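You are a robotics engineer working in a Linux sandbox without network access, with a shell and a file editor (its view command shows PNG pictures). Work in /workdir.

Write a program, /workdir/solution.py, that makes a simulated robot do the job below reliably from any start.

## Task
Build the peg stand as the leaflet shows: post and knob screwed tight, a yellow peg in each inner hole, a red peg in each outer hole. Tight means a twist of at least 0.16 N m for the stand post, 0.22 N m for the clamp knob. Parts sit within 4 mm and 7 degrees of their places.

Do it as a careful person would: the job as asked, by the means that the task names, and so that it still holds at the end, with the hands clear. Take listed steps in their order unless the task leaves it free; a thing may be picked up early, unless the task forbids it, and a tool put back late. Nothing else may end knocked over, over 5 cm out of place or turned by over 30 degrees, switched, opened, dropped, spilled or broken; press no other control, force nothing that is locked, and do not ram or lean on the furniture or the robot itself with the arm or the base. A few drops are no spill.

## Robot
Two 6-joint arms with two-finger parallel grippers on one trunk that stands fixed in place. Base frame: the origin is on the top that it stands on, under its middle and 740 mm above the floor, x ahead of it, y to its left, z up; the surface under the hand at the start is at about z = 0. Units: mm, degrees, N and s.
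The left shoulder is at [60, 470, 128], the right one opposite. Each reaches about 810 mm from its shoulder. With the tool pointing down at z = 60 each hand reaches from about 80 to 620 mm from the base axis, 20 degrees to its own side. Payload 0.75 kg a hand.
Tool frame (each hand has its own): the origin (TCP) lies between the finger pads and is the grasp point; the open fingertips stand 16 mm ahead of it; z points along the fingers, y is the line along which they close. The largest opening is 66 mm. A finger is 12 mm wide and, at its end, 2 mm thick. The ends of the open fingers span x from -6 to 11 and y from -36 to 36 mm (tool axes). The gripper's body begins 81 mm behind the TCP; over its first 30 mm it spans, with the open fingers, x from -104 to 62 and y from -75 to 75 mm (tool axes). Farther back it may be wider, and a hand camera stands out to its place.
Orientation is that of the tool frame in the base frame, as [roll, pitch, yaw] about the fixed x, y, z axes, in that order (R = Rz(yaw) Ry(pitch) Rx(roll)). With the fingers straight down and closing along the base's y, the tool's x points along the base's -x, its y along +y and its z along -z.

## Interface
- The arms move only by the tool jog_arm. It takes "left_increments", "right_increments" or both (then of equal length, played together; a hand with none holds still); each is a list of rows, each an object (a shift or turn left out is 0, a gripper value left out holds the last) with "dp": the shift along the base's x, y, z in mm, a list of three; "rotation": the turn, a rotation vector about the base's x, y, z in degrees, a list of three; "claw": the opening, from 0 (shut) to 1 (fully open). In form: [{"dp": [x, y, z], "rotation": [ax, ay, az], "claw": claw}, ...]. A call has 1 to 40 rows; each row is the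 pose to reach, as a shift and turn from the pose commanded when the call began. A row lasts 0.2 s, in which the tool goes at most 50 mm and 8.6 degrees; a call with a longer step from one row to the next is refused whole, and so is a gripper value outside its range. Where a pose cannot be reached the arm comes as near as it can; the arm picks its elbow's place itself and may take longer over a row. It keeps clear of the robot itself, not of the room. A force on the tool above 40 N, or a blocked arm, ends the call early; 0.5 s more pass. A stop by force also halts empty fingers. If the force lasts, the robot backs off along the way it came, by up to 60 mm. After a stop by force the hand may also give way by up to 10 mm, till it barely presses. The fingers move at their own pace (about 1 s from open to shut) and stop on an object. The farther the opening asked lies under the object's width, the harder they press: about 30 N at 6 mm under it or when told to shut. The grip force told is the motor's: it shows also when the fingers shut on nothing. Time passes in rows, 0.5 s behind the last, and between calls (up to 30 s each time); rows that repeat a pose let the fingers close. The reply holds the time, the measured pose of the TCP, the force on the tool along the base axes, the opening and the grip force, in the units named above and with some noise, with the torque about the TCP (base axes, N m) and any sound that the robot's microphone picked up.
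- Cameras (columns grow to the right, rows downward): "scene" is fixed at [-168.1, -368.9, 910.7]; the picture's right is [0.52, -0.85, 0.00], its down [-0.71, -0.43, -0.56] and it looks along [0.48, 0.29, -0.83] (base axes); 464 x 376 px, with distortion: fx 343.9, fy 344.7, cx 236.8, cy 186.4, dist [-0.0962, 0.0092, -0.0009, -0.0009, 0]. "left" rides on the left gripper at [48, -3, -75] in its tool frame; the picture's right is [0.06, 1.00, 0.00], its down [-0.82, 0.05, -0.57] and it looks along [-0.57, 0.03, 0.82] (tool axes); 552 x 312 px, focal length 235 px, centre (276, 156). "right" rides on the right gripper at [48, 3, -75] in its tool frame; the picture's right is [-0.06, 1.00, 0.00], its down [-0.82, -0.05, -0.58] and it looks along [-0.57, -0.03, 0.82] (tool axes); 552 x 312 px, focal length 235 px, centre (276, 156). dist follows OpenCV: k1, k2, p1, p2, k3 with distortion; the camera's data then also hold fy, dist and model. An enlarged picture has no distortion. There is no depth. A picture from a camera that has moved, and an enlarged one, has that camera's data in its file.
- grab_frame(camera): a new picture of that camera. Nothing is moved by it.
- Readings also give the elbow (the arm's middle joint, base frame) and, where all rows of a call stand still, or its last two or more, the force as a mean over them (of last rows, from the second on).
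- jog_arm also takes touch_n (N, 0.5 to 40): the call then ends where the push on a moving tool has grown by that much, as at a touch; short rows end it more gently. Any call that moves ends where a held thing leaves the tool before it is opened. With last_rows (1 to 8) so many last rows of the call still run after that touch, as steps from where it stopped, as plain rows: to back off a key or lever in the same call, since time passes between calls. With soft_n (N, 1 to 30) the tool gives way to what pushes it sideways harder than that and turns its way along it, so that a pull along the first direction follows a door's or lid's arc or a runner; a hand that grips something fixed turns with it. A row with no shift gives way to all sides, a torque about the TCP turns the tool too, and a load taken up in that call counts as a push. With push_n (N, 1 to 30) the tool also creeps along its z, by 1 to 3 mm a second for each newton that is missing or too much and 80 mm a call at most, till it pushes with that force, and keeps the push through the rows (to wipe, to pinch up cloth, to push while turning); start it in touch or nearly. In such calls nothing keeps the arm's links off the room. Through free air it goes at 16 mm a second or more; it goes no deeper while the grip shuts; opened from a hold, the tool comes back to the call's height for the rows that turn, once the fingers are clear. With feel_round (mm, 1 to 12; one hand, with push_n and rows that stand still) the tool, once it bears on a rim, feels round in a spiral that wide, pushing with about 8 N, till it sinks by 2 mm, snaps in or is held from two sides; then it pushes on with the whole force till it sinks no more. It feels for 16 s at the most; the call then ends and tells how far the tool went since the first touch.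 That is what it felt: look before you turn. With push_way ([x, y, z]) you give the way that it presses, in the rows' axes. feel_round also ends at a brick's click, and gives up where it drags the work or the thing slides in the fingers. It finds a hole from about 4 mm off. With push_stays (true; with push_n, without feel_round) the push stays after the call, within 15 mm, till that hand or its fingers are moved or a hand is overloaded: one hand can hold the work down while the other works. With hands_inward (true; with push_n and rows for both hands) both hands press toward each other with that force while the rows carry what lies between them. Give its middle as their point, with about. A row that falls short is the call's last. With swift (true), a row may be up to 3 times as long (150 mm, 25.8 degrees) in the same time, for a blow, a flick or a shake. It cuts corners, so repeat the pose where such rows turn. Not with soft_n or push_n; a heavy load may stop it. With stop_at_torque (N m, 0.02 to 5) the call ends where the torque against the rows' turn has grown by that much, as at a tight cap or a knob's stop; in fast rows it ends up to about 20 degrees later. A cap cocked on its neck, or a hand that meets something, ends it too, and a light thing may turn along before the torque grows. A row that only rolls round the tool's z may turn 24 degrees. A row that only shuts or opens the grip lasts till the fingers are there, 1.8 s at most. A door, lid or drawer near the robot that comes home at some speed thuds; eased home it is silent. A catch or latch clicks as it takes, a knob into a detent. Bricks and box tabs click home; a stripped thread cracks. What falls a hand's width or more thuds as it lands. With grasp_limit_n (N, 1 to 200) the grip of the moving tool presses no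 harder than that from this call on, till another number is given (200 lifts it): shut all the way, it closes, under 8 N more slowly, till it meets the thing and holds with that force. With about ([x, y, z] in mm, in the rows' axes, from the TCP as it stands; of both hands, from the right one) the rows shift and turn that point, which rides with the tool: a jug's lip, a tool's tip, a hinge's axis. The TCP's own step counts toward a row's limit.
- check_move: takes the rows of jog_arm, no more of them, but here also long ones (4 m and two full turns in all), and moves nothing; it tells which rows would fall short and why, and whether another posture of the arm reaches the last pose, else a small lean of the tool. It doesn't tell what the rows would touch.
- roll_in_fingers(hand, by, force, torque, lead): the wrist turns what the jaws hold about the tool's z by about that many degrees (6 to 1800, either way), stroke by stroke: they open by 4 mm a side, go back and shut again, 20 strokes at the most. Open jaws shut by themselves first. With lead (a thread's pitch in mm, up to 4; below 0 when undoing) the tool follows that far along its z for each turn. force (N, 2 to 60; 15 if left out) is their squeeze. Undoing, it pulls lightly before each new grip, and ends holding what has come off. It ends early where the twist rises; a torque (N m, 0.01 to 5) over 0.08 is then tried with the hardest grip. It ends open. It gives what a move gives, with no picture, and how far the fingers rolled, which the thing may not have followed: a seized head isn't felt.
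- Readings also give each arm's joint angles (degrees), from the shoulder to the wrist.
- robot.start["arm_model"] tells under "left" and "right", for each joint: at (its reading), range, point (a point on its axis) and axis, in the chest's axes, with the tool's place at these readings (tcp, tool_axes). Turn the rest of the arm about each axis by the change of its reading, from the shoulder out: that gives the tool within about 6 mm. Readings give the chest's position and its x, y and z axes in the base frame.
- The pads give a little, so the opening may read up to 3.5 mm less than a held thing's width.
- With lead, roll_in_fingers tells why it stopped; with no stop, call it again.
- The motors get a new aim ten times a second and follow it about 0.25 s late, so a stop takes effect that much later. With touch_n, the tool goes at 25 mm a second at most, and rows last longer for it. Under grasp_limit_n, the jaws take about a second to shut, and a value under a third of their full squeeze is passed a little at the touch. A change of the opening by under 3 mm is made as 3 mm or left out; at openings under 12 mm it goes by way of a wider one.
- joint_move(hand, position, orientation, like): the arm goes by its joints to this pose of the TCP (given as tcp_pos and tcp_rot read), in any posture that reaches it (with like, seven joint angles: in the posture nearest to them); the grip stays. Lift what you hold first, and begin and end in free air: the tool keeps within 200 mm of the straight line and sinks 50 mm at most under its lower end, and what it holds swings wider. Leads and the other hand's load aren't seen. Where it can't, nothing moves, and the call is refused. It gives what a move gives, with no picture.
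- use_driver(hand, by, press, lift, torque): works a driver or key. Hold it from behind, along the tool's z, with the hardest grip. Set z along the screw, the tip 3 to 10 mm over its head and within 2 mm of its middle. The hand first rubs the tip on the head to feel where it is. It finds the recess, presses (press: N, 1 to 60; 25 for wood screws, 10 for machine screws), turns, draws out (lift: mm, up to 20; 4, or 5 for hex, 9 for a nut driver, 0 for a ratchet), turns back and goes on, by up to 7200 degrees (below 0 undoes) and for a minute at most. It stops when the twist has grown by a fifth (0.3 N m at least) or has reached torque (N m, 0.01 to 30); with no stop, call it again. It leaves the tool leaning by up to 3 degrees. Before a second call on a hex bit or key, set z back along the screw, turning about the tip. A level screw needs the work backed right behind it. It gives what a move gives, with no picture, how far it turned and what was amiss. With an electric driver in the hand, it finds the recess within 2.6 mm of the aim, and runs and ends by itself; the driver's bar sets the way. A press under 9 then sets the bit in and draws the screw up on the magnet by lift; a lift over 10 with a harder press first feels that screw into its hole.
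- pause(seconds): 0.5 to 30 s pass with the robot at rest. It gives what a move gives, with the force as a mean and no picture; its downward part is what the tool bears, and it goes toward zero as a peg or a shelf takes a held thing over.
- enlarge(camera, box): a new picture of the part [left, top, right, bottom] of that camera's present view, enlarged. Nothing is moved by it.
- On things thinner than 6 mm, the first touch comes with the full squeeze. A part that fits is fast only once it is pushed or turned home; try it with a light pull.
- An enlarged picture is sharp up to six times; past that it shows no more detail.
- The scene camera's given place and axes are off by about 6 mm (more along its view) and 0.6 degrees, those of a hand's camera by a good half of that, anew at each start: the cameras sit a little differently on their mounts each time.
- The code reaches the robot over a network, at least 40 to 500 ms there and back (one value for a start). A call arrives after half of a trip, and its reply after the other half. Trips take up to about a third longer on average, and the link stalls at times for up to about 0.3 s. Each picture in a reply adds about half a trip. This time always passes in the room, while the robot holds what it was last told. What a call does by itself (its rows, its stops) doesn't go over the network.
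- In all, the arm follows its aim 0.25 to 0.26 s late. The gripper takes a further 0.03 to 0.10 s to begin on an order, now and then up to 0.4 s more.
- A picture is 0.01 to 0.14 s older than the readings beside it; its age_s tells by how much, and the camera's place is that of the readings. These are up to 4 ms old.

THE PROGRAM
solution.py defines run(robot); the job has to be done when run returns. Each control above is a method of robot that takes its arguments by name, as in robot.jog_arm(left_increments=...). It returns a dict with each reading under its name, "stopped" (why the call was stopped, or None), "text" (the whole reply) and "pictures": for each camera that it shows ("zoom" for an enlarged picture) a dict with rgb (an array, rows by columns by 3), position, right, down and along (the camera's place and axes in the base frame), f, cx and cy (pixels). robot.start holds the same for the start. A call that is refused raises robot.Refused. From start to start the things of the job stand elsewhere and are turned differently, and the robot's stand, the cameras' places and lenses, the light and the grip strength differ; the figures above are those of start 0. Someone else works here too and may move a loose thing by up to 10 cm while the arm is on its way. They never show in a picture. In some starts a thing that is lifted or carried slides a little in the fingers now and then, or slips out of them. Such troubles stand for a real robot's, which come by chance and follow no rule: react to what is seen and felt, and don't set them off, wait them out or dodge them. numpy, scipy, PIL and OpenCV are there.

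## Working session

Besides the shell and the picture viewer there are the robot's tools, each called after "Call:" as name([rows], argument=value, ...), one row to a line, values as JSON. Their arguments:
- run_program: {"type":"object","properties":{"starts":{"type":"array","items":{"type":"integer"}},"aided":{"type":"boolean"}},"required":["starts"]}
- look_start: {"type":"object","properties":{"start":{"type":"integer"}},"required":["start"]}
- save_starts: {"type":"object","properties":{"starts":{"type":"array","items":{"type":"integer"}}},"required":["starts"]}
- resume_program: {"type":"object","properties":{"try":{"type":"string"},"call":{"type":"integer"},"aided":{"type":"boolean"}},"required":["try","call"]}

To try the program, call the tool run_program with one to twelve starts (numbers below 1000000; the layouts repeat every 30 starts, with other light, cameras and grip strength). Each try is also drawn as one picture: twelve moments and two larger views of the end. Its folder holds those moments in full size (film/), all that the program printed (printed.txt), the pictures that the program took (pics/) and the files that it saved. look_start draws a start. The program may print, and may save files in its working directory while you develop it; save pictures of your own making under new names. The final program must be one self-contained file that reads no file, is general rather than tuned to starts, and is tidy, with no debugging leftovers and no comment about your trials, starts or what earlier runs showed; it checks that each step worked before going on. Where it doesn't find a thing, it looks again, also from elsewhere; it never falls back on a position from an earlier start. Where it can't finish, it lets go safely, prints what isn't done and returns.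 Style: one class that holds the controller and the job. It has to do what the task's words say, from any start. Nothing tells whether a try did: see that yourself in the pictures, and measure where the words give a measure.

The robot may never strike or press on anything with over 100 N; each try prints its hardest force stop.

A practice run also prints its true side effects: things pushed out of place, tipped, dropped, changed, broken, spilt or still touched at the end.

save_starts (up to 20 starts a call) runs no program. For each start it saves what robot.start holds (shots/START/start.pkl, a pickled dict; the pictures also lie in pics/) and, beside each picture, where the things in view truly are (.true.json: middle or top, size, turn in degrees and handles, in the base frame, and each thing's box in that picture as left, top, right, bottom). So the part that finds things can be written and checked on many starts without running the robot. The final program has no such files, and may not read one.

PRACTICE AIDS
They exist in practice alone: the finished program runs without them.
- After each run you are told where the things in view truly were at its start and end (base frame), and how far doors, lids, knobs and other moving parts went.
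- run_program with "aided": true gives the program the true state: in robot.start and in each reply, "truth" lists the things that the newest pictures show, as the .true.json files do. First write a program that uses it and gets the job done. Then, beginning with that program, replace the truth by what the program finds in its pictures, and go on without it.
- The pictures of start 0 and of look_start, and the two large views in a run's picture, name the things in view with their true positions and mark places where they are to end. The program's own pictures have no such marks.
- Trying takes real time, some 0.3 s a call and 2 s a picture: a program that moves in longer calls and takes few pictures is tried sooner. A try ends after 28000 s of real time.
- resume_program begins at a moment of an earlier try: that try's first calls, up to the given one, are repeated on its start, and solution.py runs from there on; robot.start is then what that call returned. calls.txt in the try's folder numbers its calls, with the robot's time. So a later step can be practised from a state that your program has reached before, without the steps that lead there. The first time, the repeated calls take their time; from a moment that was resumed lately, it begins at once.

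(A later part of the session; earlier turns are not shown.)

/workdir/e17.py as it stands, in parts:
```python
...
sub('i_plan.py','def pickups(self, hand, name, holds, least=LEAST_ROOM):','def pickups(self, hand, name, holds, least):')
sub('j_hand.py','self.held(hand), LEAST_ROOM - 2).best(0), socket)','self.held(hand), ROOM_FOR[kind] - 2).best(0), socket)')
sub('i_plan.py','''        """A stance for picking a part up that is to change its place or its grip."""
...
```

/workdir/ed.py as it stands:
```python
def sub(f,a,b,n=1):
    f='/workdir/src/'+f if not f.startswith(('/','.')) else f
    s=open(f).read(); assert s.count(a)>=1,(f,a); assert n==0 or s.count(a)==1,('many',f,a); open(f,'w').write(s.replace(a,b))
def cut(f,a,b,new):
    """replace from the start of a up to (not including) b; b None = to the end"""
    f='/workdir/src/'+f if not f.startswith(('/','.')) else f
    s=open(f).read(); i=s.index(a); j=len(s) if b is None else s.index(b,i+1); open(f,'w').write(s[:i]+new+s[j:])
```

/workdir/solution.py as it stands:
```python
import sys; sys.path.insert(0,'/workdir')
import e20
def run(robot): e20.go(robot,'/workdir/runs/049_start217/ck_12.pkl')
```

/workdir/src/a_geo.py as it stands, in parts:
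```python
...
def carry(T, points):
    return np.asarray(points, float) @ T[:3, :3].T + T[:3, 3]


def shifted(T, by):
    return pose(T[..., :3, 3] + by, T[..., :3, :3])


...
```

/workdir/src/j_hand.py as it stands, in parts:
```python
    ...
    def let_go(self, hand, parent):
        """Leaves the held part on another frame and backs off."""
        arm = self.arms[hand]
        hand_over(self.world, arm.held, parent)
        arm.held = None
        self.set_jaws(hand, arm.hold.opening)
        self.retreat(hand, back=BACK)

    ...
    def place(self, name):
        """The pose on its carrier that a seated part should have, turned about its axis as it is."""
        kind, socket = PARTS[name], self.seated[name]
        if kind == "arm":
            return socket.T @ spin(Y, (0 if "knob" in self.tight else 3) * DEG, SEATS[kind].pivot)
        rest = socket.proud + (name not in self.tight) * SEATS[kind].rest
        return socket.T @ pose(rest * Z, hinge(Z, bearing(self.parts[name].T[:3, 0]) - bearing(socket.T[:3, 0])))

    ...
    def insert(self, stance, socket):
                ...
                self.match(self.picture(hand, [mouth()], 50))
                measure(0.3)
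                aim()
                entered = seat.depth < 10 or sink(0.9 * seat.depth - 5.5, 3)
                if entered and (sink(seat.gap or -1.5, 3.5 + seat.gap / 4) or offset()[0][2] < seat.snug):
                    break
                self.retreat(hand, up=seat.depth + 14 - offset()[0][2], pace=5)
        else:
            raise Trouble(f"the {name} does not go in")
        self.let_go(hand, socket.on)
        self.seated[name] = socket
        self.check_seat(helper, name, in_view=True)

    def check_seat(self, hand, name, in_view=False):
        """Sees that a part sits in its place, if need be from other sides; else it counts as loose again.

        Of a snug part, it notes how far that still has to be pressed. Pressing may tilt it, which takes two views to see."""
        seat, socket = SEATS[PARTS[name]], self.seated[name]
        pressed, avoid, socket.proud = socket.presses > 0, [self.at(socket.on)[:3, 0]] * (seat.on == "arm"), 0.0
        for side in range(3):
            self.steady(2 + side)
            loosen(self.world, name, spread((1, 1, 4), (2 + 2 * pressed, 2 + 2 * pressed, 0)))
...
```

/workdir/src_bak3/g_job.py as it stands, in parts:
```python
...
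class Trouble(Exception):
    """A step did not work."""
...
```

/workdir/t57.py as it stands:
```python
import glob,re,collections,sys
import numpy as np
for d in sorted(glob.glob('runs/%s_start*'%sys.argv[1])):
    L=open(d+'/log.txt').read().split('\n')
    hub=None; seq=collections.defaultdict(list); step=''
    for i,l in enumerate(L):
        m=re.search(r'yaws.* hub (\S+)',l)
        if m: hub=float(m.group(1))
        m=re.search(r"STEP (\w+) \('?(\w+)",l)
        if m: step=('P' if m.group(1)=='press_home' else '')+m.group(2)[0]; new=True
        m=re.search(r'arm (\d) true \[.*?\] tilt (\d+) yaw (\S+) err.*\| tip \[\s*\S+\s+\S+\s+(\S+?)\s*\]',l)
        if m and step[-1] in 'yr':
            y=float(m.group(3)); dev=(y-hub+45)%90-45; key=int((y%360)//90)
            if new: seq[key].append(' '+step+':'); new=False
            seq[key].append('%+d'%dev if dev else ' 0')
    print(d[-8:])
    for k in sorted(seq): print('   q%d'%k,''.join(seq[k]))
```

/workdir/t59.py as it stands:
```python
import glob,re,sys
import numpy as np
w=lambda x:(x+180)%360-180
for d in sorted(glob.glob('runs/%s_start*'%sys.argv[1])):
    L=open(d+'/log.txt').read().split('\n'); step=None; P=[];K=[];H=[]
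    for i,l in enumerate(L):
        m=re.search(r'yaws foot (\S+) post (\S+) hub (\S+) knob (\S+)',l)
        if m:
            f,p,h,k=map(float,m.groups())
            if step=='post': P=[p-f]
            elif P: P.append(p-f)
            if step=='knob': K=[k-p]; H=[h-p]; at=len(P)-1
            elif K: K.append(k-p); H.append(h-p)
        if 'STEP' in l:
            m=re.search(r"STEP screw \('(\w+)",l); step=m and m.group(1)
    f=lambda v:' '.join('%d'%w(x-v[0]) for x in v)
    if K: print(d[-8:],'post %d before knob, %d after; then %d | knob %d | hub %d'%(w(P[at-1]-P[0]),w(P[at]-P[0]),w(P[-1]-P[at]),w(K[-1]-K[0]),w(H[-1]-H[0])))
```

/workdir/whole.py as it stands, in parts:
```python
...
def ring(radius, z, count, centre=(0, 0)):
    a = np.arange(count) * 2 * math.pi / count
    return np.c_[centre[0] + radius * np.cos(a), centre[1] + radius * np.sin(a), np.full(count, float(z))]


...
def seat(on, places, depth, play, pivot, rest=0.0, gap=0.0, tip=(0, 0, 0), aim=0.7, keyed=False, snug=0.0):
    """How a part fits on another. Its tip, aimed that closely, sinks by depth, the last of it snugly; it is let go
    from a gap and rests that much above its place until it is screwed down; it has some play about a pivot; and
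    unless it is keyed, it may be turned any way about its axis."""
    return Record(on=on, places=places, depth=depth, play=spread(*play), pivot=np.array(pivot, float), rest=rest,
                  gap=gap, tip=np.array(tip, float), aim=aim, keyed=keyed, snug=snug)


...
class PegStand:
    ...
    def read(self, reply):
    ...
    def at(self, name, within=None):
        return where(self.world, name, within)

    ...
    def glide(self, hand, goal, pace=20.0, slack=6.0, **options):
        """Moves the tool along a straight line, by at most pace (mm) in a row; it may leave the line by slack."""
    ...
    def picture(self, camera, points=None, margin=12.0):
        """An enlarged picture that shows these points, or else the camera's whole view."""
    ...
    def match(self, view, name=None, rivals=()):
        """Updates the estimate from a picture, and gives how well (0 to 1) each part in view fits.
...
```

```bash
cd /workdir && export OMP_NUM_THREADS=1 && python - <<'E'
from ed import *
sub('j_hand.py','''            raise Trouble(f"the {name} does not go in")
        self.let_go(hand, socket.on)
        self.seated[name] = socket
        self.check_seat(helper, name, in_view=True)
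''','''            raise Trouble(f"the {name} does not go in")
        if seat.on == "arm":
            self.straighten(hand, socket.on, carry(socket.T, seat.pivot))
        self.let_go(hand, socket.on)
        self.seated[name] = socket
        self.check_seat(helper, name, in_view=True)

    def straighten(self, hand, name, hole):
        """Eases off the peg that the hand has put in an arm's hole, and with it turns that arm to the middle of its play."""
        self.match(self.picture("scene", carry(self.at("hub"), ring(150, 30, 8))))
        askew = carry(inverse(self.place(name)) @ self.parts[name].T, hole)[1]
        self.glide(hand, shifted(self.at(hand), -np.clip(askew, -5, 5) * self.at(name)[:3, 1]), pace=1.5, slack=np.inf)
''')
E
grep -n -A5 "^def ring" src/*.py; python -c "import lib" && ./mk "" 12
```

```text
src/b_shape.py:9:def ring(radius, z, count, centre=(0, 0)):
src/b_shape.py-10-    a = np.arange(count) * 2 * math.pi / count
src/b_shape.py-11-    return np.c_[centre[0] + radius * np.cos(a), centre[1] + radius * np.sin(a), np.full(count, float(z))]
src/b_shape.py-12-
src/b_shape.py-13-
src/b_shape.py-14-def faces(corners):
```

Call:
run_program(starts=[217,229,236,222,200,201,204,208,209,224,226,228], aided=true)

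```text
start 217: the program ran to its end; ended at 1489 s after 842 calls; force stops 0; side effects: none; picture: runs/053_start217/film.png
truly, at the start (base frame, mm): weighted foot middle [271.0, 61.0, 28.0], turned 42.0 degrees; arm hub middle [532.0, -161.0, 25.0], turned 110.0 degrees; peg arm middle [238.0, 334.0, 27.0], turned -91.0 degrees; yellow hanging peg middle [250.0, -141.0, 46.0], turned -90.0 degrees; red hanging peg middle [250.0, -241.0, 46.0], turned -90.0 degrees; peg arm middle [300.0, 301.0, 27.0], turned -90.0 degrees; yellow hanging peg middle [315.0, -191.0, 46.0], turned -90.0 degrees; red hanging peg middle [250.0, -191.0, 46.0], turned -90.0 degrees; peg arm middle [360.0, 301.0, 27.0], turned -90.0 degrees; yellow hanging peg middle [315.0, -291.0, 46.0], turned -90.0 degrees; red hanging peg middle [315.0, -141.0, 46.0], turned -90.0 degrees; peg arm middle [447.0, 334.0, 22.0], turned 90.0 degrees; yellow hanging peg middle [250.0, -291.0, 46.0], turned -90.0 degrees; red hanging peg middle [315.0, -241.0, 46.0], turned -90.0 degrees; stand post middle [447.0, -100.0, 22.0], turned -176.0 degrees; clamp knob middle [385.0, -229.0, 18.0], turned 123.0 degrees
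truly, at the end (base frame, mm): weighted foot middle [264.0, -21.0, 28.0], turned 39.0 degrees; arm hub middle [264.0, -22.0, 251.0], turned 29.0 degrees; peg arm middle [334.0, 14.0, 252.0], turned 26.0 degrees; yellow hanging peg middle [331.0, 13.0, 243.0], turned -151.0 degrees; red hanging peg middle [154.0, -85.0, 241.0], turned -154.0 degrees; peg arm middle [227.0, 48.0, 252.0], turned 118.0 degrees; yellow hanging peg middle [200.0, -59.0, 242.0], turned -149.0 degrees; red hanging peg middle [322.0, -135.0, 241.0], turned -65.0 degrees; peg arm middle [196.0, -61.0, 251.0], turned -149.0 degrees; yellow hanging peg middle [229.0, 45.0, 243.0], turned -61.0 degrees; red hanging peg middle [204.0, 90.0, 241.0], turned -61.0 degrees; peg arm middle [300.0, -92.0, 251.0], turned -64.0 degrees; yellow hanging peg middle [298.0, -88.0, 243.0], turned -64.0 degrees; red hanging peg middle [377.0, 36.0, 241.0], turned -152.0 degrees; stand post middle [264.0, -21.0, 157.0], turned -160.0 degrees; clamp knob middle [264.0, -21.0, 278.0], turned 13.0 degrees
Trying again: the arm 1 lies otherwise in the hand than planned.
Trying again: the arm 1 has shifted in the fingers.
The peg stand is built.

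start 229: the program ran to its end; ended at 1610 s after 950 calls; force stops 0; side effects: none; picture: runs/053_start229/film.png
truly, at the start (base frame, mm): weighted foot middle [215.0, 37.0, 28.0], turned -29.0 degrees; arm hub middle [424.0, -34.0, 25.0], turned -92.0 degrees; peg arm middle [202.0, 340.0, 11.0], turned 100.0 degrees; yellow hanging peg middle [193.0, -152.0, 46.0], turned -98.0 degrees; red hanging peg middle [180.0, -251.0, 46.0], turned -98.0 degrees; peg arm middle [245.0, 184.0, 23.0], turned 168.0 degrees; yellow hanging peg middle [251.0, -210.0, 46.0], turned -98.0 degrees; red hanging peg middle [187.0, -202.0, 46.0], turned -98.0 degrees; peg arm middle [361.0, 271.0, 27.0], turned -98.0 degrees; yellow hanging peg middle [238.0, -310.0, 46.0], turned -98.0 degrees; red hanging peg middle [258.0, -161.0, 46.0], turned -98.0 degrees; peg arm middle [485.0, 292.0, 15.0], turned 63.0 degrees; yellow hanging peg middle [174.0, -301.0, 46.0], turned -98.0 degrees; red hanging peg middle [245.0, -260.0, 46.0], turned -98.0 degrees; stand post middle [386.0, -141.0, 22.0], turned -139.0 degrees; clamp knob middle [382.0, -257.0, 18.0], turned -44.0 degrees
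truly, at the end (base frame, mm): weighted foot middle [253.0, -18.0, 28.0], turned -26.0 degrees; arm hub middle [252.0, -18.0, 251.0], turned -145.0 degrees; peg arm middle [317.0, 27.0, 251.0], turned 34.0 degrees; yellow hanging peg middle [314.0, 24.0, 242.0], turned -145.0 degrees; red hanging peg middle [178.0, 85.0, 241.0], turned 125.0 degrees; peg arm middle [187.0, -63.0, 252.0], turned -145.0 degrees; yellow hanging peg middle [209.0, 44.0, 243.0], turned 129.0 degrees; red hanging peg middle [148.0, -90.0, 242.0], turned -144.0 degrees; peg arm middle [297.0, -83.0, 251.0], turned -56.0 degrees; yellow hanging peg middle [295.0, -80.0, 243.0], turned 124.0 degrees; red hanging peg middle [324.0, -123.0, 241.0], turned -59.0 degrees; peg arm middle [206.0, 47.0, 251.0], turned 126.0 degrees; yellow hanging peg middle [191.0, -60.0, 243.0], turned 34.0 degrees; red hanging peg middle [358.0, 54.0, 242.0], turned -144.0 degrees; stand post middle [253.0, -18.0, 157.0], turned -108.0 degrees; clamp knob middle [253.0, -18.0, 278.0], turned 107.0 degrees
The peg stand is built.

start 236: the program ran to its end; ended at 2010 s after 926 calls; force stops 0; side effects: none; picture: runs/053_start236/film.png
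truly, at the start (base frame, mm): weighted foot middle [198.0, 65.0, 28.0], turned 85.0 degrees; arm hub middle [434.0, 27.0, 25.0], turned 169.0 degrees; peg arm middle [218.0, 241.0, 27.0], turned 75.0 degrees; yellow hanging peg middle [231.0, -192.0, 46.0], turned -92.0 degrees; red hanging peg middle [228.0, -292.0, 46.0], turned -92.0 degrees; peg arm middle [328.0, 79.0, 15.0], turned 90.0 degrees; yellow hanging peg middle [294.0, -244.0, 46.0], turned -92.0 degrees; red hanging peg middle [229.0, -242.0, 46.0], turned -92.0 degrees; peg arm middle [314.0, 305.0, 26.0], turned -127.0 degrees; yellow hanging peg middle [292.0, -344.0, 46.0], turned -92.0 degrees; red hanging peg middle [296.0, -194.0, 46.0], turned -92.0 degrees; peg arm middle [486.0, 192.0, 23.0], turned -147.0 degrees; yellow hanging peg middle [227.0, -342.0, 46.0], turned -92.0 degrees; red hanging peg middle [293.0, -294.0, 46.0], turned -92.0 degrees; stand post middle [439.0, -127.0, 22.0], turned 171.0 degrees; clamp knob middle [369.0, -266.0, 18.0], turned 2.0 degrees
truly, at the end (base frame, mm): weighted foot middle [267.0, -25.0, 28.0], turned 86.0 degrees; arm hub middle [267.0, -25.0, 251.0], turned -153.0 degrees; peg arm middle [338.0, 8.0, 251.0], turned 25.0 degrees; yellow hanging peg middle [300.0, -93.0, 243.0], turned -63.0 degrees; red hanging peg middle [209.0, 88.0, 241.0], turned 119.0 degrees; peg arm middle [302.0, -96.0, 252.0], turned -63.0 degrees; yellow hanging peg middle [200.0, -59.0, 243.0], turned -154.0 degrees; red hanging peg middle [153.0, -83.0, 241.0], turned -156.0 degrees; peg arm middle [231.0, 45.0, 251.0], turned 117.0 degrees; yellow hanging peg middle [233.0, 41.0, 242.0], turned -67.0 degrees; red hanging peg middle [324.0, -139.0, 242.0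], turned -63.0 degrees; peg arm middle [196.0, -61.0, 252.0], turned -153.0 degrees; yellow hanging peg middle [334.0, 7.0, 242.0], turned 24.0 degrees; red hanging peg middle [383.0, 29.0, 242.0], turned -154.0 degrees; stand post middle [267.0, -25.0, 157.0], turned -57.0 degrees; clamp knob middle [267.0, -25.0, 278.0], turned -45.0 degrees
Trying again: the arm 2 is not where it was.
The peg stand is built.

start 222: the program ran to its end; ended at 1705 s after 871 calls; force stops 0; side effects: none; picture: runs/053_start222/film.png
truly, at the start (base frame, mm): weighted foot middle [314.0, -30.0, 28.0], turned 79.0 degrees; arm hub middle [388.0, 109.0, 25.0], turned -77.0 degrees; peg arm middle [197.0, 158.0, 10.0], turned 10.0 degrees; yellow hanging peg middle [220.0, -193.0, 46.0], turned -94.0 degrees; red hanging peg middle [213.0, -293.0, 46.0], turned -94.0 degrees; peg arm middle [203.0, 323.0, 14.0], turned -95.0 degrees; yellow hanging peg middle [281.0, -248.0, 46.0], turned -94.0 degrees; red hanging peg middle [217.0, -243.0, 46.0], turned -94.0 degrees; peg arm middle [337.0, 259.0, 27.0], turned 131.0 degrees; yellow hanging peg middle [274.0, -348.0, 46.0], turned -94.0 degrees; red hanging peg middle [285.0, -198.0, 46.0], turned -94.0 degrees; peg arm middle [461.0, 307.0, 14.0], turned -96.0 degrees; yellow hanging peg middle [209.0, -343.0, 46.0], turned -94.0 degrees; red hanging peg middle [278.0, -298.0, 46.0], turned -94.0 degrees; stand post middle [339.0, -218.0, 131.0], turned 76.0 degrees; clamp knob middle [341.0, -292.0, 18.0], turned -129.0 degrees
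truly, at the end (base frame, mm): weighted foot middle [268.0, -29.0, 28.0], turned 80.0 degrees; arm hub middle [268.0, -29.0, 251.0], turned -49.0 degrees; peg arm middle [328.0, 23.0, 251.0], turned 41.0 degrees; yellow hanging peg middle [219.0, 28.0, 243.0], turned -48.0 degrees; red hanging peg middle [365.0, 54.0, 241.0], turned -140.0 degrees; peg arm middle [320.0, -88.0, 251.0], turned -49.0 degrees; yellow hanging peg middle [318.0, -85.0, 243.0], turned -49.0 degrees; red hanging peg middle [185.0, 66.0, 241.0], turned -47.0 degrees; peg arm middle [209.0, -81.0, 252.0], turned -138.0 degrees; yellow hanging peg middle [212.0, -78.0, 243.0], turned 43.0 degrees; red hanging peg middle [352.0, -124.0, 241.0], turned 133.0 degrees; peg arm middle [217.0, 30.0, 252.0], turned 132.0 degrees; yellow hanging peg middle [326.0, 21.0, 243.0], turned 43.0 degrees; red hanging peg middle [173.0, -113.0, 241.0], turned -139.0 degrees; stand post middle [268.0, -29.0, 157.0], turned 93.0 degrees; clamp knob middle [268.0, -29.0, 278.0], turned 133.0 degrees
Trying again: the red 2 lies otherwise than planned.
Trying again: the red 2 lies otherwise in the hand than planned.
The peg stand is built.

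start 200: the program ran to its end; ended at 1696 s after 912 calls; force stops 0; side effects: none; picture: runs/053_start200/film.png
truly, at the start (base frame, mm): weighted foot middle [276.0, -2.0, 28.0], turned -9.0 degrees; arm hub middle [472.0, 184.0, 25.0], turned 79.0 degrees; peg arm middle [194.0, 201.0, 26.0], turned 79.0 degrees; yellow hanging peg middle [209.0, -160.0, 46.0], turned -92.0 degrees; red hanging peg middle [206.0, -260.0, 46.0], turned -92.0 degrees; peg arm middle [272.0, 279.0, 27.0], turned -92.0 degrees; yellow hanging peg middle [273.0, -212.0, 46.0], turned -92.0 degrees; red hanging peg middle [208.0, -210.0, 46.0], turned -92.0 degrees; peg arm middle [332.0, 278.0, 27.0], turned -92.0 degrees; yellow hanging peg middle [270.0, -312.0, 46.0], turned -92.0 degrees; red hanging peg middle [274.0, -162.0, 46.0], turned -92.0 degrees; peg arm middle [400.0, 300.0, 27.0], turned -103.0 degrees; yellow hanging peg middle [205.0, -310.0, 46.0], turned -92.0 degrees; red hanging peg middle [271.0, -262.0, 46.0], turned -92.0 degrees; stand post middle [482.0, -65.0, 20.0], turned 112.0 degrees; clamp knob middle [347.0, -243.0, 18.0], turned -125.0 degrees
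truly, at the end (base frame, mm): weighted foot middle [236.0, -13.0, 28.0], turned -13.0 degrees; arm hub middle [237.0, -13.0, 251.0], turned -54.0 degrees; peg arm middle [300.0, 33.0, 251.0], turned 36.0 degrees; yellow hanging peg middle [177.0, -58.0, 243.0], turned -142.0 degrees; red hanging peg middle [136.0, -90.0, 241.0], turned 40.0 degrees; peg arm middle [190.0, 50.0, 251.0], turned 126.0 degrees; yellow hanging peg middle [282.0, -73.0, 242.0], turned -56.0 degrees; red hanging peg middle [339.0, 61.0, 241.0], turned -143.0 degrees; peg arm middle [174.0, -61.0, 252.0], turned -142.0 degrees; yellow hanging peg middle [192.0, 47.0, 242.0], turned -55.0 degrees; red hanging peg middle [315.0, -113.0, 241.0], turned -57.0 degrees; peg arm middle [284.0, -76.0, 251.0], turned -52.0 degrees; yellow hanging peg middle [298.0, 32.0, 244.0], turned 37.0 degrees; red hanging peg middle [162.0, 89.0, 241.0], turned 128.0 degrees; stand post middle [236.0, -13.0, 157.0], turned -96.0 degrees; clamp knob middle [236.0, -13.0, 278.0], turned 104.0 degrees
The peg stand is built.

start 201: the program ran to its end; ended at 1458 s after 899 calls; force stops 0; side effects: none; picture: runs/053_start201/film.png
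truly, at the start (base frame, mm): weighted foot middle [252.0, 52.0, 28.0], turned 125.0 degrees; arm hub middle [546.0, -92.0, 25.0], turned 56.0 degrees; peg arm middle [217.0, 304.0, 27.0], turned -106.0 degrees; yellow hanging peg middle [279.0, -167.0, 46.0], turned -85.0 degrees; red hanging peg middle [287.0, -267.0, 46.0], turned -85.0 degrees; peg arm middle [294.0, 277.0, 27.0], turned -85.0 degrees; yellow hanging peg middle [348.0, -212.0, 46.0], turned -85.0 degrees; red hanging peg middle [283.0, -217.0, 46.0], turned -85.0 degrees; peg arm middle [354.0, 281.0, 27.0], turned -85.0 degrees; yellow hanging peg middle [356.0, -312.0, 46.0], turned -85.0 degrees; red hanging peg middle [344.0, -162.0, 46.0], turned -85.0 degrees; peg arm middle [477.0, 337.0, 22.0], turned -143.0 degrees; yellow hanging peg middle [291.0, -317.0, 46.0], turned -85.0 degrees; red hanging peg middle [352.0, -262.0, 46.0], turned -85.0 degrees; stand post middle [437.0, -143.0, 22.0], turned 15.0 degrees; clamp knob middle [400.0, -228.0, 18.0], turned -77.0 degrees
truly, at the end (base frame, mm): weighted foot middle [304.0, -52.0, 28.0], turned 117.0 degrees; arm hub middle [303.0, -53.0, 251.0], turned 40.0 degrees; peg arm middle [354.0, -113.0, 252.0], turned -50.0 degrees; yellow hanging peg middle [247.0, -101.0, 242.0], turned -139.0 degrees; red hanging peg middle [400.0, 29.0, 241.0], turned -141.0 degrees; peg arm middle [364.0, -2.0, 252.0], turned 40.0 degrees; yellow hanging peg middle [255.0, 5.0, 242.0], turned -50.0 degrees; red hanging peg middle [221.0, 44.0, 241.0], turned -46.0 degrees; peg arm middle [252.0, 8.0, 251.0], turned 130.0 degrees; yellow hanging peg middle [351.0, -110.0, 243.0], turned -49.0 degrees; red hanging peg middle [385.0, -150.0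, 243.0], turned -51.0 degrees; peg arm middle [243.0, -104.0, 251.0], turned -139.0 degrees; yellow hanging peg middle [361.0, -4.0, 244.0], turned -142.0 degrees; red hanging peg middle [207.0, -136.0, 241.0], turned -142.0 degrees; stand post middle [304.0, -52.0, 157.0], turned -2.0 degrees; clamp knob middle [304.0, -52.0, 278.0], turned -180.0 degrees
The peg stand is built.

start 204: the program ran to its end; ended at 1472 s after 875 calls; force stops 0; side effects: none; picture: runs/053_start204/film.png
truly, at the start (base frame, mm): weighted foot middle [225.0, 28.0, 28.0], turned -126.0 degrees; arm hub middle [515.0, -57.0, 25.0], turned -137.0 degrees; peg arm middle [259.0, 273.0, 27.0], turned -96.0 degrees; yellow hanging peg middle [226.0, -168.0, 46.0], turned -96.0 degrees; red hanging peg middle [217.0, -267.0, 46.0], turned -96.0 degrees; peg arm middle [320.0, 317.0, 26.0], turned -97.0 degrees; yellow hanging peg middle [286.0, -224.0, 46.0], turned -96.0 degrees; red hanging peg middle [222.0, -217.0, 46.0], turned -96.0 degrees; peg arm middle [526.0, 283.0, 15.0], turned 65.0 degrees; yellow hanging peg middle [277.0, -323.0, 46.0], turned -96.0 degrees; red hanging peg middle [291.0, -174.0, 46.0], turned -96.0 degrees; peg arm middle [404.0, 316.0, 26.0], turned -68.0 degrees; yellow hanging peg middle [212.0, -317.0, 46.0], turned -96.0 degrees; red hanging peg middle [282.0, -273.0, 46.0], turned -96.0 degrees; stand post middle [335.0, -187.0, 22.0], turned 86.0 degrees; clamp knob middle [398.0, -264.0, 18.0], turned -96.0 degrees
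truly, at the end (base frame, mm): weighted foot middle [280.0, -30.0, 28.0], turned -123.0 degrees; arm hub middle [280.0, -30.0, 251.0], turned -131.0 degrees; peg arm middle [230.0, -91.0, 251.0], turned -129.0 degrees; yellow hanging peg middle [224.0, 20.0, 243.0], turned -40.0 degrees; red hanging peg middle [378.0, -112.0, 242.0], turned 141.0 degrees; peg arm middle [331.0, 30.0, 252.0], turned 49.0 degrees; yellow hanging peg middle [330.0, 27.0, 243.0], turned -130.0 degrees; red hanging peg middle [185.0, 55.0, 242.0], turned -42.0 degrees; peg arm middle [340.0, -81.0, 252.0], turned -40.0 degrees; yellow hanging peg middle [337.0, -79.0, 243.0], turned 140.0 degrees; red hanging peg middle [363.0, 66.0, 241.0], turned -131.0 degrees; peg arm middle [221.0, 22.0, 251.0], turned 138.0 degrees; yellow hanging peg middle [233.0, -88.0, 242.0], turned 50.0 degrees; red hanging peg middle [200.0, -128.0, 242.0], turned 53.0 degrees; stand post middle [280.0, -30.0, 157.0], turned -90.0 degrees; clamp knob middle [280.0, -30.0, 278.0], turned 71.0 degrees
Trying again: the arm 4 is not where it was.
Trying again: the arm 4 is not where it was.
Trying again: the foot is not where it was.
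The peg stand is built.

start 208: the program ran to its end; ended at 1840 s after 1005 calls; force stops 0; side effects: none; picture: runs/053_start208/film.png
truly, at the start (base frame, mm): weighted foot middle [228.0, 65.0, 28.0], turned -18.0 degrees; arm hub middle [425.0, 48.0, 25.0], turned -83.0 degrees; peg arm middle [288.0, 288.0, 27.0], turned -42.0 degrees; yellow hanging peg middle [235.0, -188.0, 46.0], turned -89.0 degrees; red hanging peg middle [236.0, -288.0, 46.0], turned -89.0 degrees; peg arm middle [149.0, 334.0, 14.0], turned 82.0 degrees; yellow hanging peg middle [300.0, -237.0, 46.0], turned -89.0 degrees; red hanging peg middle [235.0, -238.0, 46.0], turned -89.0 degrees; peg arm middle [444.0, 248.0, 15.0], turned 92.0 degrees; yellow hanging peg middle [301.0, -337.0, 46.0], turned -89.0 degrees; red hanging peg middle [300.0, -187.0, 46.0], turned -89.0 degrees; peg arm middle [401.0, 255.0, 27.0], turned -89.0 degrees; yellow hanging peg middle [236.0, -338.0, 46.0], turned -89.0 degrees; red hanging peg middle [301.0, -287.0, 46.0], turned -89.0 degrees; stand post middle [517.0, -100.0, 19.0], turned -83.0 degrees; clamp knob middle [359.0, -260.0, 18.0], turned 155.0 degrees
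truly, at the end (base frame, mm): weighted foot middle [268.0, -33.0, 28.0], turned -16.0 degrees; arm hub middle [268.0, -33.0, 251.0], turned -145.0 degrees; peg arm middle [312.0, -99.0, 251.0], turned -57.0 degrees; yellow hanging peg middle [309.0, -95.0, 242.0], turned -56.0 degrees; red hanging peg middle [196.0, 72.0, 241.0], turned 123.0 degrees; peg arm middle [203.0, -77.0, 251.0], turned -146.0 degrees; yellow hanging peg middle [331.0, 8.0, 243.0], turned -145.0 degrees; red hanging peg middle [163.0, -103.0, 242.0], turned -145.0 degrees; peg arm middle [334.0, 11.0, 252.0], turned 34.0 degrees; yellow hanging peg middle [206.0, -75.0, 242.0], turned -146.0 degrees; red hanging peg middle [339.0, -139.0, 242.0], turned -60.0 degrees; peg arm middle [224.0, 32.0, 251.0], turned 125.0 degrees; yellow hanging peg middle [226.0, 29.0, 242.0], turned 123.0 degrees; red hanging peg middle [374.0, 37.0, 241.0], turned -146.0 degrees; stand post middle [268.0, -33.0, 157.0], turned -39.0 degrees; clamp knob middle [268.0, -33.0, 278.0], turned 38.0 degrees
Trying again: the arm 4 is not rightly between the fingers.
Trying again: the arm 4 has shifted in the fingers.
Trying again: the arm 4 is not rightly between the fingers.
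Trying again: the arm 4 has shifted in the fingers.
The peg stand is built.

start 209: the program ran to its end; ended at 1558 s after 862 calls; force stops 0; side effects: none; picture: runs/053_start209/film.png
truly, at the start (base frame, mm): weighted foot middle [228.0, -56.0, 28.0], turned -90.0 degrees; arm hub middle [446.0, -129.0, 25.0], turned 72.0 degrees; peg arm middle [251.0, 253.0, 27.0], turned -51.0 degrees; yellow hanging peg middle [302.0, -216.0, 46.0], turned -82.0 degrees; red hanging peg middle [315.0, -315.0, 46.0], turned -82.0 degrees; peg arm middle [350.0, 304.0, 18.0], turned 116.0 degrees; yellow hanging peg middle [373.0, -257.0, 46.0], turned -82.0 degrees; red hanging peg middle [309.0, -266.0, 46.0], turned -82.0 degrees; peg arm middle [293.0, 118.0, 15.0], turned 178.0 degrees; yellow hanging peg middle [386.0, -356.0, 46.0], turned -82.0 degrees; red hanging peg middle [366.0, -208.0, 46.0], turned -82.0 degrees; peg arm middle [483.0, 312.0, 15.0], turned 127.0 degrees; yellow hanging peg middle [322.0, -365.0, 46.0], turned -82.0 degrees; red hanging peg middle [380.0, -307.0, 46.0], turned -82.0 degrees; stand post middle [422.0, -212.0, 22.0], turned -162.0 degrees; clamp knob middle [491.0, -272.0, 18.0], turned -82.0 degrees
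truly, at the end (base frame, mm): weighted foot middle [324.0, -58.0, 28.0], turned -93.0 degrees; arm hub middle [324.0, -58.0, 251.0], turned 125.0 degrees; peg arm middle [369.0, -123.0, 252.0], turned -55.0 degrees; yellow hanging peg middle [367.0, -120.0, 243.0], turned -55.0 degrees; red hanging peg middle [221.0, -132.0, 242.0], turned 38.0 degrees; peg arm middle [389.0, -14.0, 252.0], turned 34.0 degrees; yellow hanging peg middle [282.0, 4.0, 242.0], turned -59.0 degrees; red hanging peg middle [253.0, 47.0, 241.0], turned -52.0 degrees; peg arm middle [260.0, -104.0, 251.0], turned -144.0 degrees; yellow hanging peg middle [263.0, -102.0, 244.0], turned 34.0 degrees; red hanging peg middle [429.0, 13.0, 241.0], turned -145.0 degrees; peg arm middle [280.0, 7.0, 251.0], turned 124.0 degrees; yellow hanging peg middle [386.0, -16.0, 243.0], turned 34.0 degrees; red hanging peg middle [397.0, -162.0, 242.0], turned -57.0 degrees; stand post middle [324.0, -58.0, 157.0], turned -71.0 degrees; clamp knob middle [324.0, -58.0, 278.0], turned 39.0 degrees
The peg stand is built.

start 224: the program ran to its end; ended at 1692 s after 963 calls; force stops 0; side effects: none; picture: runs/053_start224/film.png
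truly, at the start (base frame, mm): weighted foot middle [303.0, -57.0, 28.0], turned -98.0 degrees; arm hub middle [479.0, 8.0, 25.0], turned -74.0 degrees; peg arm middle [289.0, 261.0, 27.0], turned -97.0 degrees; yellow hanging peg middle [245.0, -178.0, 46.0], turned -97.0 degrees; red hanging peg middle [233.0, -277.0, 46.0], turned -97.0 degrees; peg arm middle [349.0, 254.0, 27.0], turned -97.0 degrees; yellow hanging peg middle [304.0, -236.0, 46.0], turned -97.0 degrees; red hanging peg middle [239.0, -228.0, 46.0], turned -97.0 degrees; peg arm middle [313.0, 72.0, 15.0], turned -7.0 degrees; yellow hanging peg middle [292.0, -335.0, 46.0], turned -97.0 degrees; red hanging peg middle [310.0, -186.0, 46.0], turned -97.0 degrees; peg arm middle [514.0, 301.0, 25.0], turned -145.0 degrees; yellow hanging peg middle [227.0, -327.0, 46.0], turned -97.0 degrees; red hanging peg middle [298.0, -285.0, 46.0], turned -97.0 degrees; stand post middle [502.0, -102.0, 21.0], turned -77.0 degrees; clamp knob middle [414.0, -279.0, 18.0], turned -97.0 degrees
truly, at the end (base frame, mm): weighted foot middle [295.0, -38.0, 28.0], turned -92.0 degrees; arm hub middle [295.0, -38.0, 251.0], turned -42.0 degrees; peg arm middle [352.0, -92.0, 252.0], turned -44.0 degrees; yellow hanging peg middle [244.0, -92.0, 243.0], turned -132.0 degrees; red hanging peg middle [203.0, 50.0, 241.0], turned 136.0 degrees; peg arm middle [241.0, -95.0, 251.0], turned -133.0 degrees; yellow hanging peg middle [241.0, 14.0, 243.0], turned 142.0 degrees; red hanging peg middle [208.0, -130.0, 242.0], turned -134.0 degrees; peg arm middle [238.0, 17.0, 251.0], turned 136.0 degrees; yellow hanging peg middle [347.0, 17.0, 244.0], turned 48.0 degrees; red hanging peg middle [383.0, 54.0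, 242.0], turned -134.0 degrees; peg arm middle [349.0, 19.0, 252.0], turned 46.0 degrees; yellow hanging peg middle [349.0, -89.0, 243.0], turned 134.0 degrees; red hanging peg middle [387.0, -125.0, 242.0], turned 138.0 degrees; stand post middle [295.0, -38.0, 157.0], turned -110.0 degrees; clamp knob middle [295.0, -38.0, 278.0], turned 176.0 degrees
The peg stand is built.

start 226: the program ran to its end; ended at 1694 s after 841 calls; force stops 0; side effects: none; picture: runs/053_start226/film.png
truly, at the start (base frame, mm): weighted foot middle [236.0, 37.0, 28.0], turned -50.0 degrees; arm hub middle [487.0, 27.0, 25.0], turned -32.0 degrees; peg arm middle [225.0, 212.0, 10.0], turned -3.0 degrees; yellow hanging peg middle [254.0, -131.0, 46.0], turned -92.0 degrees; red hanging peg middle [251.0, -231.0, 46.0], turned -92.0 degrees; peg arm middle [177.0, 319.0, 15.0], turned -70.0 degrees; yellow hanging peg middle [317.0, -183.0, 46.0], turned -92.0 degrees; red hanging peg middle [252.0, -181.0, 46.0], turned -92.0 degrees; peg arm middle [368.0, 353.0, 23.0], turned 67.0 degrees; yellow hanging peg middle [314.0, -283.0, 46.0], turned -92.0 degrees; red hanging peg middle [319.0, -133.0, 46.0], turned -92.0 degrees; peg arm middle [441.0, 372.0, 25.0], turned -96.0 degrees; yellow hanging peg middle [249.0, -281.0, 46.0], turned -92.0 degrees; red hanging peg middle [316.0, -233.0, 46.0], turned -92.0 degrees; stand post middle [520.0, -67.0, 20.0], turned 96.0 degrees; clamp knob middle [431.0, -216.0, 18.0], turned -92.0 degrees
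truly, at the end (base frame, mm): weighted foot middle [262.0, -22.0, 28.0], turned -54.0 degrees; arm hub middle [263.0, -22.0, 251.0], turned -60.0 degrees; peg arm middle [330.0, 18.0, 251.0], turned 30.0 degrees; yellow hanging peg middle [300.0, -87.0, 243.0], turned -58.0 degrees; red hanging peg middle [153.0, -86.0, 241.0], turned -149.0 degrees; peg arm middle [195.0, -61.0, 252.0], turned -150.0 degrees; yellow hanging peg middle [198.0, -60.0, 243.0], turned -150.0 degrees; red hanging peg middle [327.0, -131.0, 243.0], turned -61.0 degrees; peg arm middle [222.0, 45.0, 251.0], turned 122.0 degrees; yellow hanging peg middle [223.0, 43.0, 243.0], turned -61.0 degrees; red hanging peg middle [196.0, 86.0, 241.0], turned -56.0 degrees; peg arm middle [302.0, -90.0, 252.0], turned -60.0 degrees; yellow hanging peg middle [327.0, 16.0, 242.0], turned 28.0 degrees; red hanging peg middle [372.0, 42.0, 242.0], turned -148.0 degrees; stand post middle [262.0, -22.0, 157.0], turned -122.0 degrees; clamp knob middle [262.0, -22.0, 278.0], turned -164.0 degrees
The peg stand is built.

start 228: the program ran to its end; ended at 1358 s after 839 calls; force stops 0; side effects: none; picture: runs/053_start228/film.png
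truly, at the start (base frame, mm): weighted foot middle [234.0, 3.0, 28.0], turned 67.0 degrees; arm hub middle [422.0, -17.0, 25.0], turned 50.0 degrees; peg arm middle [225.0, 236.0, 10.0], turned -22.0 degrees; yellow hanging peg middle [207.0, -195.0, 46.0], turned -100.0 degrees; red hanging peg middle [191.0, -294.0, 46.0], turned -100.0 degrees; peg arm middle [255.0, 341.0, 12.0], turned 84.0 degrees; yellow hanging peg middle [263.0, -255.0, 46.0], turned -100.0 degrees; red hanging peg middle [199.0, -245.0, 46.0], turned -100.0 degrees; peg arm middle [539.0, 233.0, 15.0], turned 73.0 degrees; yellow hanging peg middle [246.0, -354.0, 46.0], turned -100.0 degrees; red hanging peg middle [271.0, -206.0, 46.0], turned -100.0 degrees; peg arm middle [443.0, 251.0, 26.0], turned -102.0 degrees; yellow hanging peg middle [182.0, -343.0, 46.0], turned -100.0 degrees; red hanging peg middle [255.0, -305.0, 46.0], turned -100.0 degrees; stand post middle [314.0, -221.0, 22.0], turned 166.0 degrees; clamp knob middle [371.0, -304.0, 18.0], turned -100.0 degrees
truly, at the end (base frame, mm): weighted foot middle [265.0, -46.0, 28.0], turned 60.0 degrees; arm hub middle [265.0, -46.0, 251.0], turned 42.0 degrees; peg arm middle [208.0, -100.0, 251.0], turned -136.0 degrees; yellow hanging peg middle [215.0, 9.0, 243.0], turned -47.0 degrees; red hanging peg middle [353.0, -139.0, 242.0], turned 130.0 degrees; peg arm middle [319.0, -104.0, 251.0], turned -47.0 degrees; yellow hanging peg middle [316.0, -101.0, 243.0], turned -46.0 degrees; red hanging peg middle [179.0, 48.0, 241.0], turned -48.0 degrees; peg arm middle [324.0, 7.0, 252.0], turned 42.0 degrees; yellow hanging peg middle [321.0, 4.0, 244.0], turned 42.0 degrees; red hanging peg middle [173.0, -133.0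, 241.0], turned -136.0 degrees; peg arm middle [212.0, 12.0, 251.0], turned 133.0 degrees; yellow hanging peg middle [211.0, -97.0, 243.0], turned 42.0 degrees; red hanging peg middle [359.0, 40.0, 242.0], turned -140.0 degrees; stand post middle [265.0, -46.0, 157.0], turned -63.0 degrees; clamp knob middle [265.0, -46.0, 278.0], turned 161.0 degrees
The peg stand is built.
```

```bash
cd /workdir && rm -rf src_bak11 && cp -r src src_bak11 && python t57.py 053 | grep -A4 -E "start217|start224"; python t59.py 053 | cut -c1-70; n=$(grep -n "TROUBLE" runs/053_start222/log.txt | head -1 | cut -d: -f1); sed -n "$((n-6)),$((n+42))p" runs/053_start222/log.txt | grep -E "PICK|INSERT|TROUBLE|RIVAL|red 2 true" | sed -E 's/ +/ /g' | cut -c1-130
```

```text
start217
   q0  y:+1+1+1+1-1-2 Py:-2-2 r:-2-2-2-2-2-1-1-1-2-3-2 Pr:-2-2
   q1  y: 0 0 0 0 0 0 r: 0 0 0 0 0 0
   q2  y:-1-1-1-1-2-2 r:-2-2-2-1-1+2
   q3  y: 0 0 0+1 0-1 r:-1-1-1-1-1-3
--
start224
   q0  y:-2-2-2-3-3-2 r:-2-2-2-3-3-2 Pr:-1-1
   q1  y:+3+3+3 0 0-3 r:-3-3-3-3-3-2
   q2  y:+1+1+1+1 0 r: 0 0 0 0 0-1
   q3  y:-2-2-2-2-2-1 Py:-1-1 r:-1-1-1-1-1
start200 post 0 before knob, 0 after; then -1 | knob 0 | hub 0
start201 post 0 before knob, 1 after; then 0 | knob 0 | hub 0
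start204 post 0 before knob, 0 after; then 0 | knob 1 | hub 0
start208 post 0 before knob, -1 after; then 2 | knob 0 | hub 0
start209 post 0 before knob, 0 after; then 0 | knob 0 | hub 1
start217 post 0 before knob, 0 after; then 0 | knob 0 | hub 0
start222 post 0 before knob, -1 after; then 1 | knob 0 | hub -1
start224 post 0 before knob, 0 after; then 0 | knob -1 | hub 0
start226 post 0 before knob, -3 after; then 0 | knob -1 | hub -1
start228 post 0 before knob, 0 after; then -1 | knob 1 | hub 1
start229 post 1 before knob, 0 after; then 0 | knob 0 | hub 0
start236 post 0 before knob, -3 after; then 0 | knob 0 | hub 1
[654 1299s] RIVAL red 2 3 of 12 mark 0.70 -> 0.75
[654 1299s] red 2 true [ 279. -301. 46.] tilt 0 yaw -94 err [-1.8 -1.9 -0.3] dtilt 1.7
[654 1299s] TROUBLE the red 2 lies otherwise than planned ['fit_part', 'pick', 'pick']
[656 1299s] PICK red 4 right cost 0.1 w 25 T [ 2.2 -3.8 79.6] tilt 50
[665 1316s] INSERT red 4 right arm 3 0 cost 1.5
```

```bash
cd /workdir && grep -E "red 2|TROUBLE" runs/053_start222/log.txt | grep -E "PICK|INSERT|TROUBLE|RIVAL" | sed -E 's/ +/ /g' | cut -c1-120; echo; python - <<'E'
import re
L=open('runs/053_start217/log.txt').read().split('\n')
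for i,l in enumerate(L):
    if 'PICK' in l: pk=l
    if 'checkpoint' in l and i>20 and 'red' in L[i-2] and '| tip' in L[i-1]:
        ys=[(k,float(re.search(r'yaw (\S+)',L[k]).group(1))) for k in range(i-12,i) if '| tip' in L[k]]
        if len(ys)>1 and abs(ys[-1][1]-ys[-2][1])>=2:
            print(pk); print('\n'.join(re.sub(' +',' ',x)[:140] for x in L[ys[-2][0]-3:i] if ' see r' not in x and ' see l' not in x and 'red' not in x[10:25]))
E
```

```text
[648 1280s] PICK red 2 right cost 0.1 w 25 T [ 2.2 -3.8 79.6] tilt 50
[654 1299s] RIVAL red 2 3 of 12 mark 0.70 -> 0.75
[654 1299s] TROUBLE the red 2 lies otherwise than planned ['fit_part', 'pick', 'pick']
[743 1461s] PICK red 2 right cost 0.0 w 25 T [-1.5 -5.5 78.4] tilt 40
[757 1494s] INSERT red 2 right arm 2 0 cost 0.2
[765 1512s] RIVAL red 2 1 of 12 mark 0.59 -> 0.76
[765 1512s] TROUBLE the red 2 lies otherwise in the hand than planned ['fit_part', 'insert', 'insert', 'measure']
[768 1514s] INSERT red 2 right arm 1 0 cost 0.8

[760 1341s] PICK red 3 right cost 0.0 w 25 T [-1.2 -4.6 79.3] tilt 30
[793 1399s] glide r [ 0. 0.4 -10. ] err [-0.8 -0.9 4.3] [ 0.7 -0.5 0. ] F [7. 4.5 7.1] push
[794 1399s] arm 1 true [301. -91. 250.] tilt 3 yaw -62 err [-6. -0.8 -0.1] dtilt -0.3 | tip [ 1.2 -0.3 0.7] lean [-1.5 0.3] sd [0.8 0.4 0.5]
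[795 1399s] see s f2319 chi 10 y3:85 r2:85 r4:80 arm3:88 arm4:88 mat [67, 67, 85]
[796 1401s] glide r [-0.2 -0.1 -0. ] err [-0.3 -0.1 0.6] [ 0.2 -0.1 -0.3] F [6.3 4.9 4.6] 
[797 1402s] jaws r 41.0 -> 41.3 0.1
[798 1404s] glide r [ 3.5 -29.7 46.2] err [-1.1 -0.8 0.3] [ 0.3 0.1 -0.4] F [-0.4 0.8 -5. ] 
[799 1404s] arm 1 true [300. -92. 251.] tilt 2 yaw -64 err [-7.4 -0.4 0.5] dtilt 0.2 | tip [ 1.8 -0.6 0. ] lean [-1.4 -0.3] sd [0.9 0.6 0.6]
[799 1404s] PICK red 4 right cost 0.1 w 25 T [ 1.2 -4.6 79.3] tilt 30
[831 1466s] glide r [ 0.2 0.1 -6.5] err [-0.4 -0.8 2.8] [ 0.6 -0. 0.3] F [-1.6 6.2 7.6] push
[832 1466s] arm 3 true [194. -58. 250.] tilt 3 yaw -152 err [-6.8 1.6 0.2] dtilt -0.8 | tip [-0.8 -0.4 -0. ] lean [1.9 0.3] sd [0.6 0.7 0.4]
[833 1466s] see s f2319 chi 7 y3:85 r2:86 r4:87 arm4:88 mat [65, 53, 86]
[834 1468s] glide r [-0.3 0.6 0. ] err [ 0.3 -0.1 0.7] [-0.1 0.1 -0.1] F [ 0.1 -5. -1.7] 
[835 1470s] jaws r 41.0 -> 41.3 0.0
[836 1472s] glide r [-22. -20.6 46. ] err [ 2.8 -3.2 -1.1] [-0.4 -0.3 -0.3] F [ 1.6 -0.2 -4.3] 
[837 1472s] arm 3 true [196. -61. 251.] tilt 2 yaw -149 err [-7.1 1.9 0.5] dtilt -0.4 | tip [-0.9 -0.7 -0.4] lean [2.4 0.4] sd [0.7 0.8 0.5]
```

```bash
cd /workdir && export OMP_NUM_THREADS=1 && python - <<'E'
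from ed import *
sub('j_hand.py','shifted(self.at(hand), -np.clip(askew, -5, 5) * self.at(name)[:3, 1])','shifted(self.at(hand), 1.5 * Z - np.clip(askew, -5, 5) * self.at(name)[:3, 1])')
E
python -c "import lib" && cp whole.py solution.py && cp whole.py solution_054.py && python -c "import solution" && rm -rf src_bak11 && cp -r src src_bak11 && diff solution_050.py solution.py
```

```text
1974a1975,1976
>         if seat.on == "arm":
>             self.straighten(hand, socket.on, carry(socket.T, seat.pivot))
1977a1980,1985
> 
>     def straighten(self, hand, name, hole):
>         """Eases off the peg that the hand has put in an arm's hole, and with it turns that arm to the middle of its play."""
>         self.match(self.picture("scene", carry(self.at("hub"), ring(150, 30, 8))))
>         askew = carry(inverse(self.place(name)) @ self.parts[name].T, hole)[1]
>         self.glide(hand, shifted(self.at(hand), 1.5 * Z - np.clip(askew, -5, 5) * self.at(name)[:3, 1]), pace=1.5, slack=np.inf)
```

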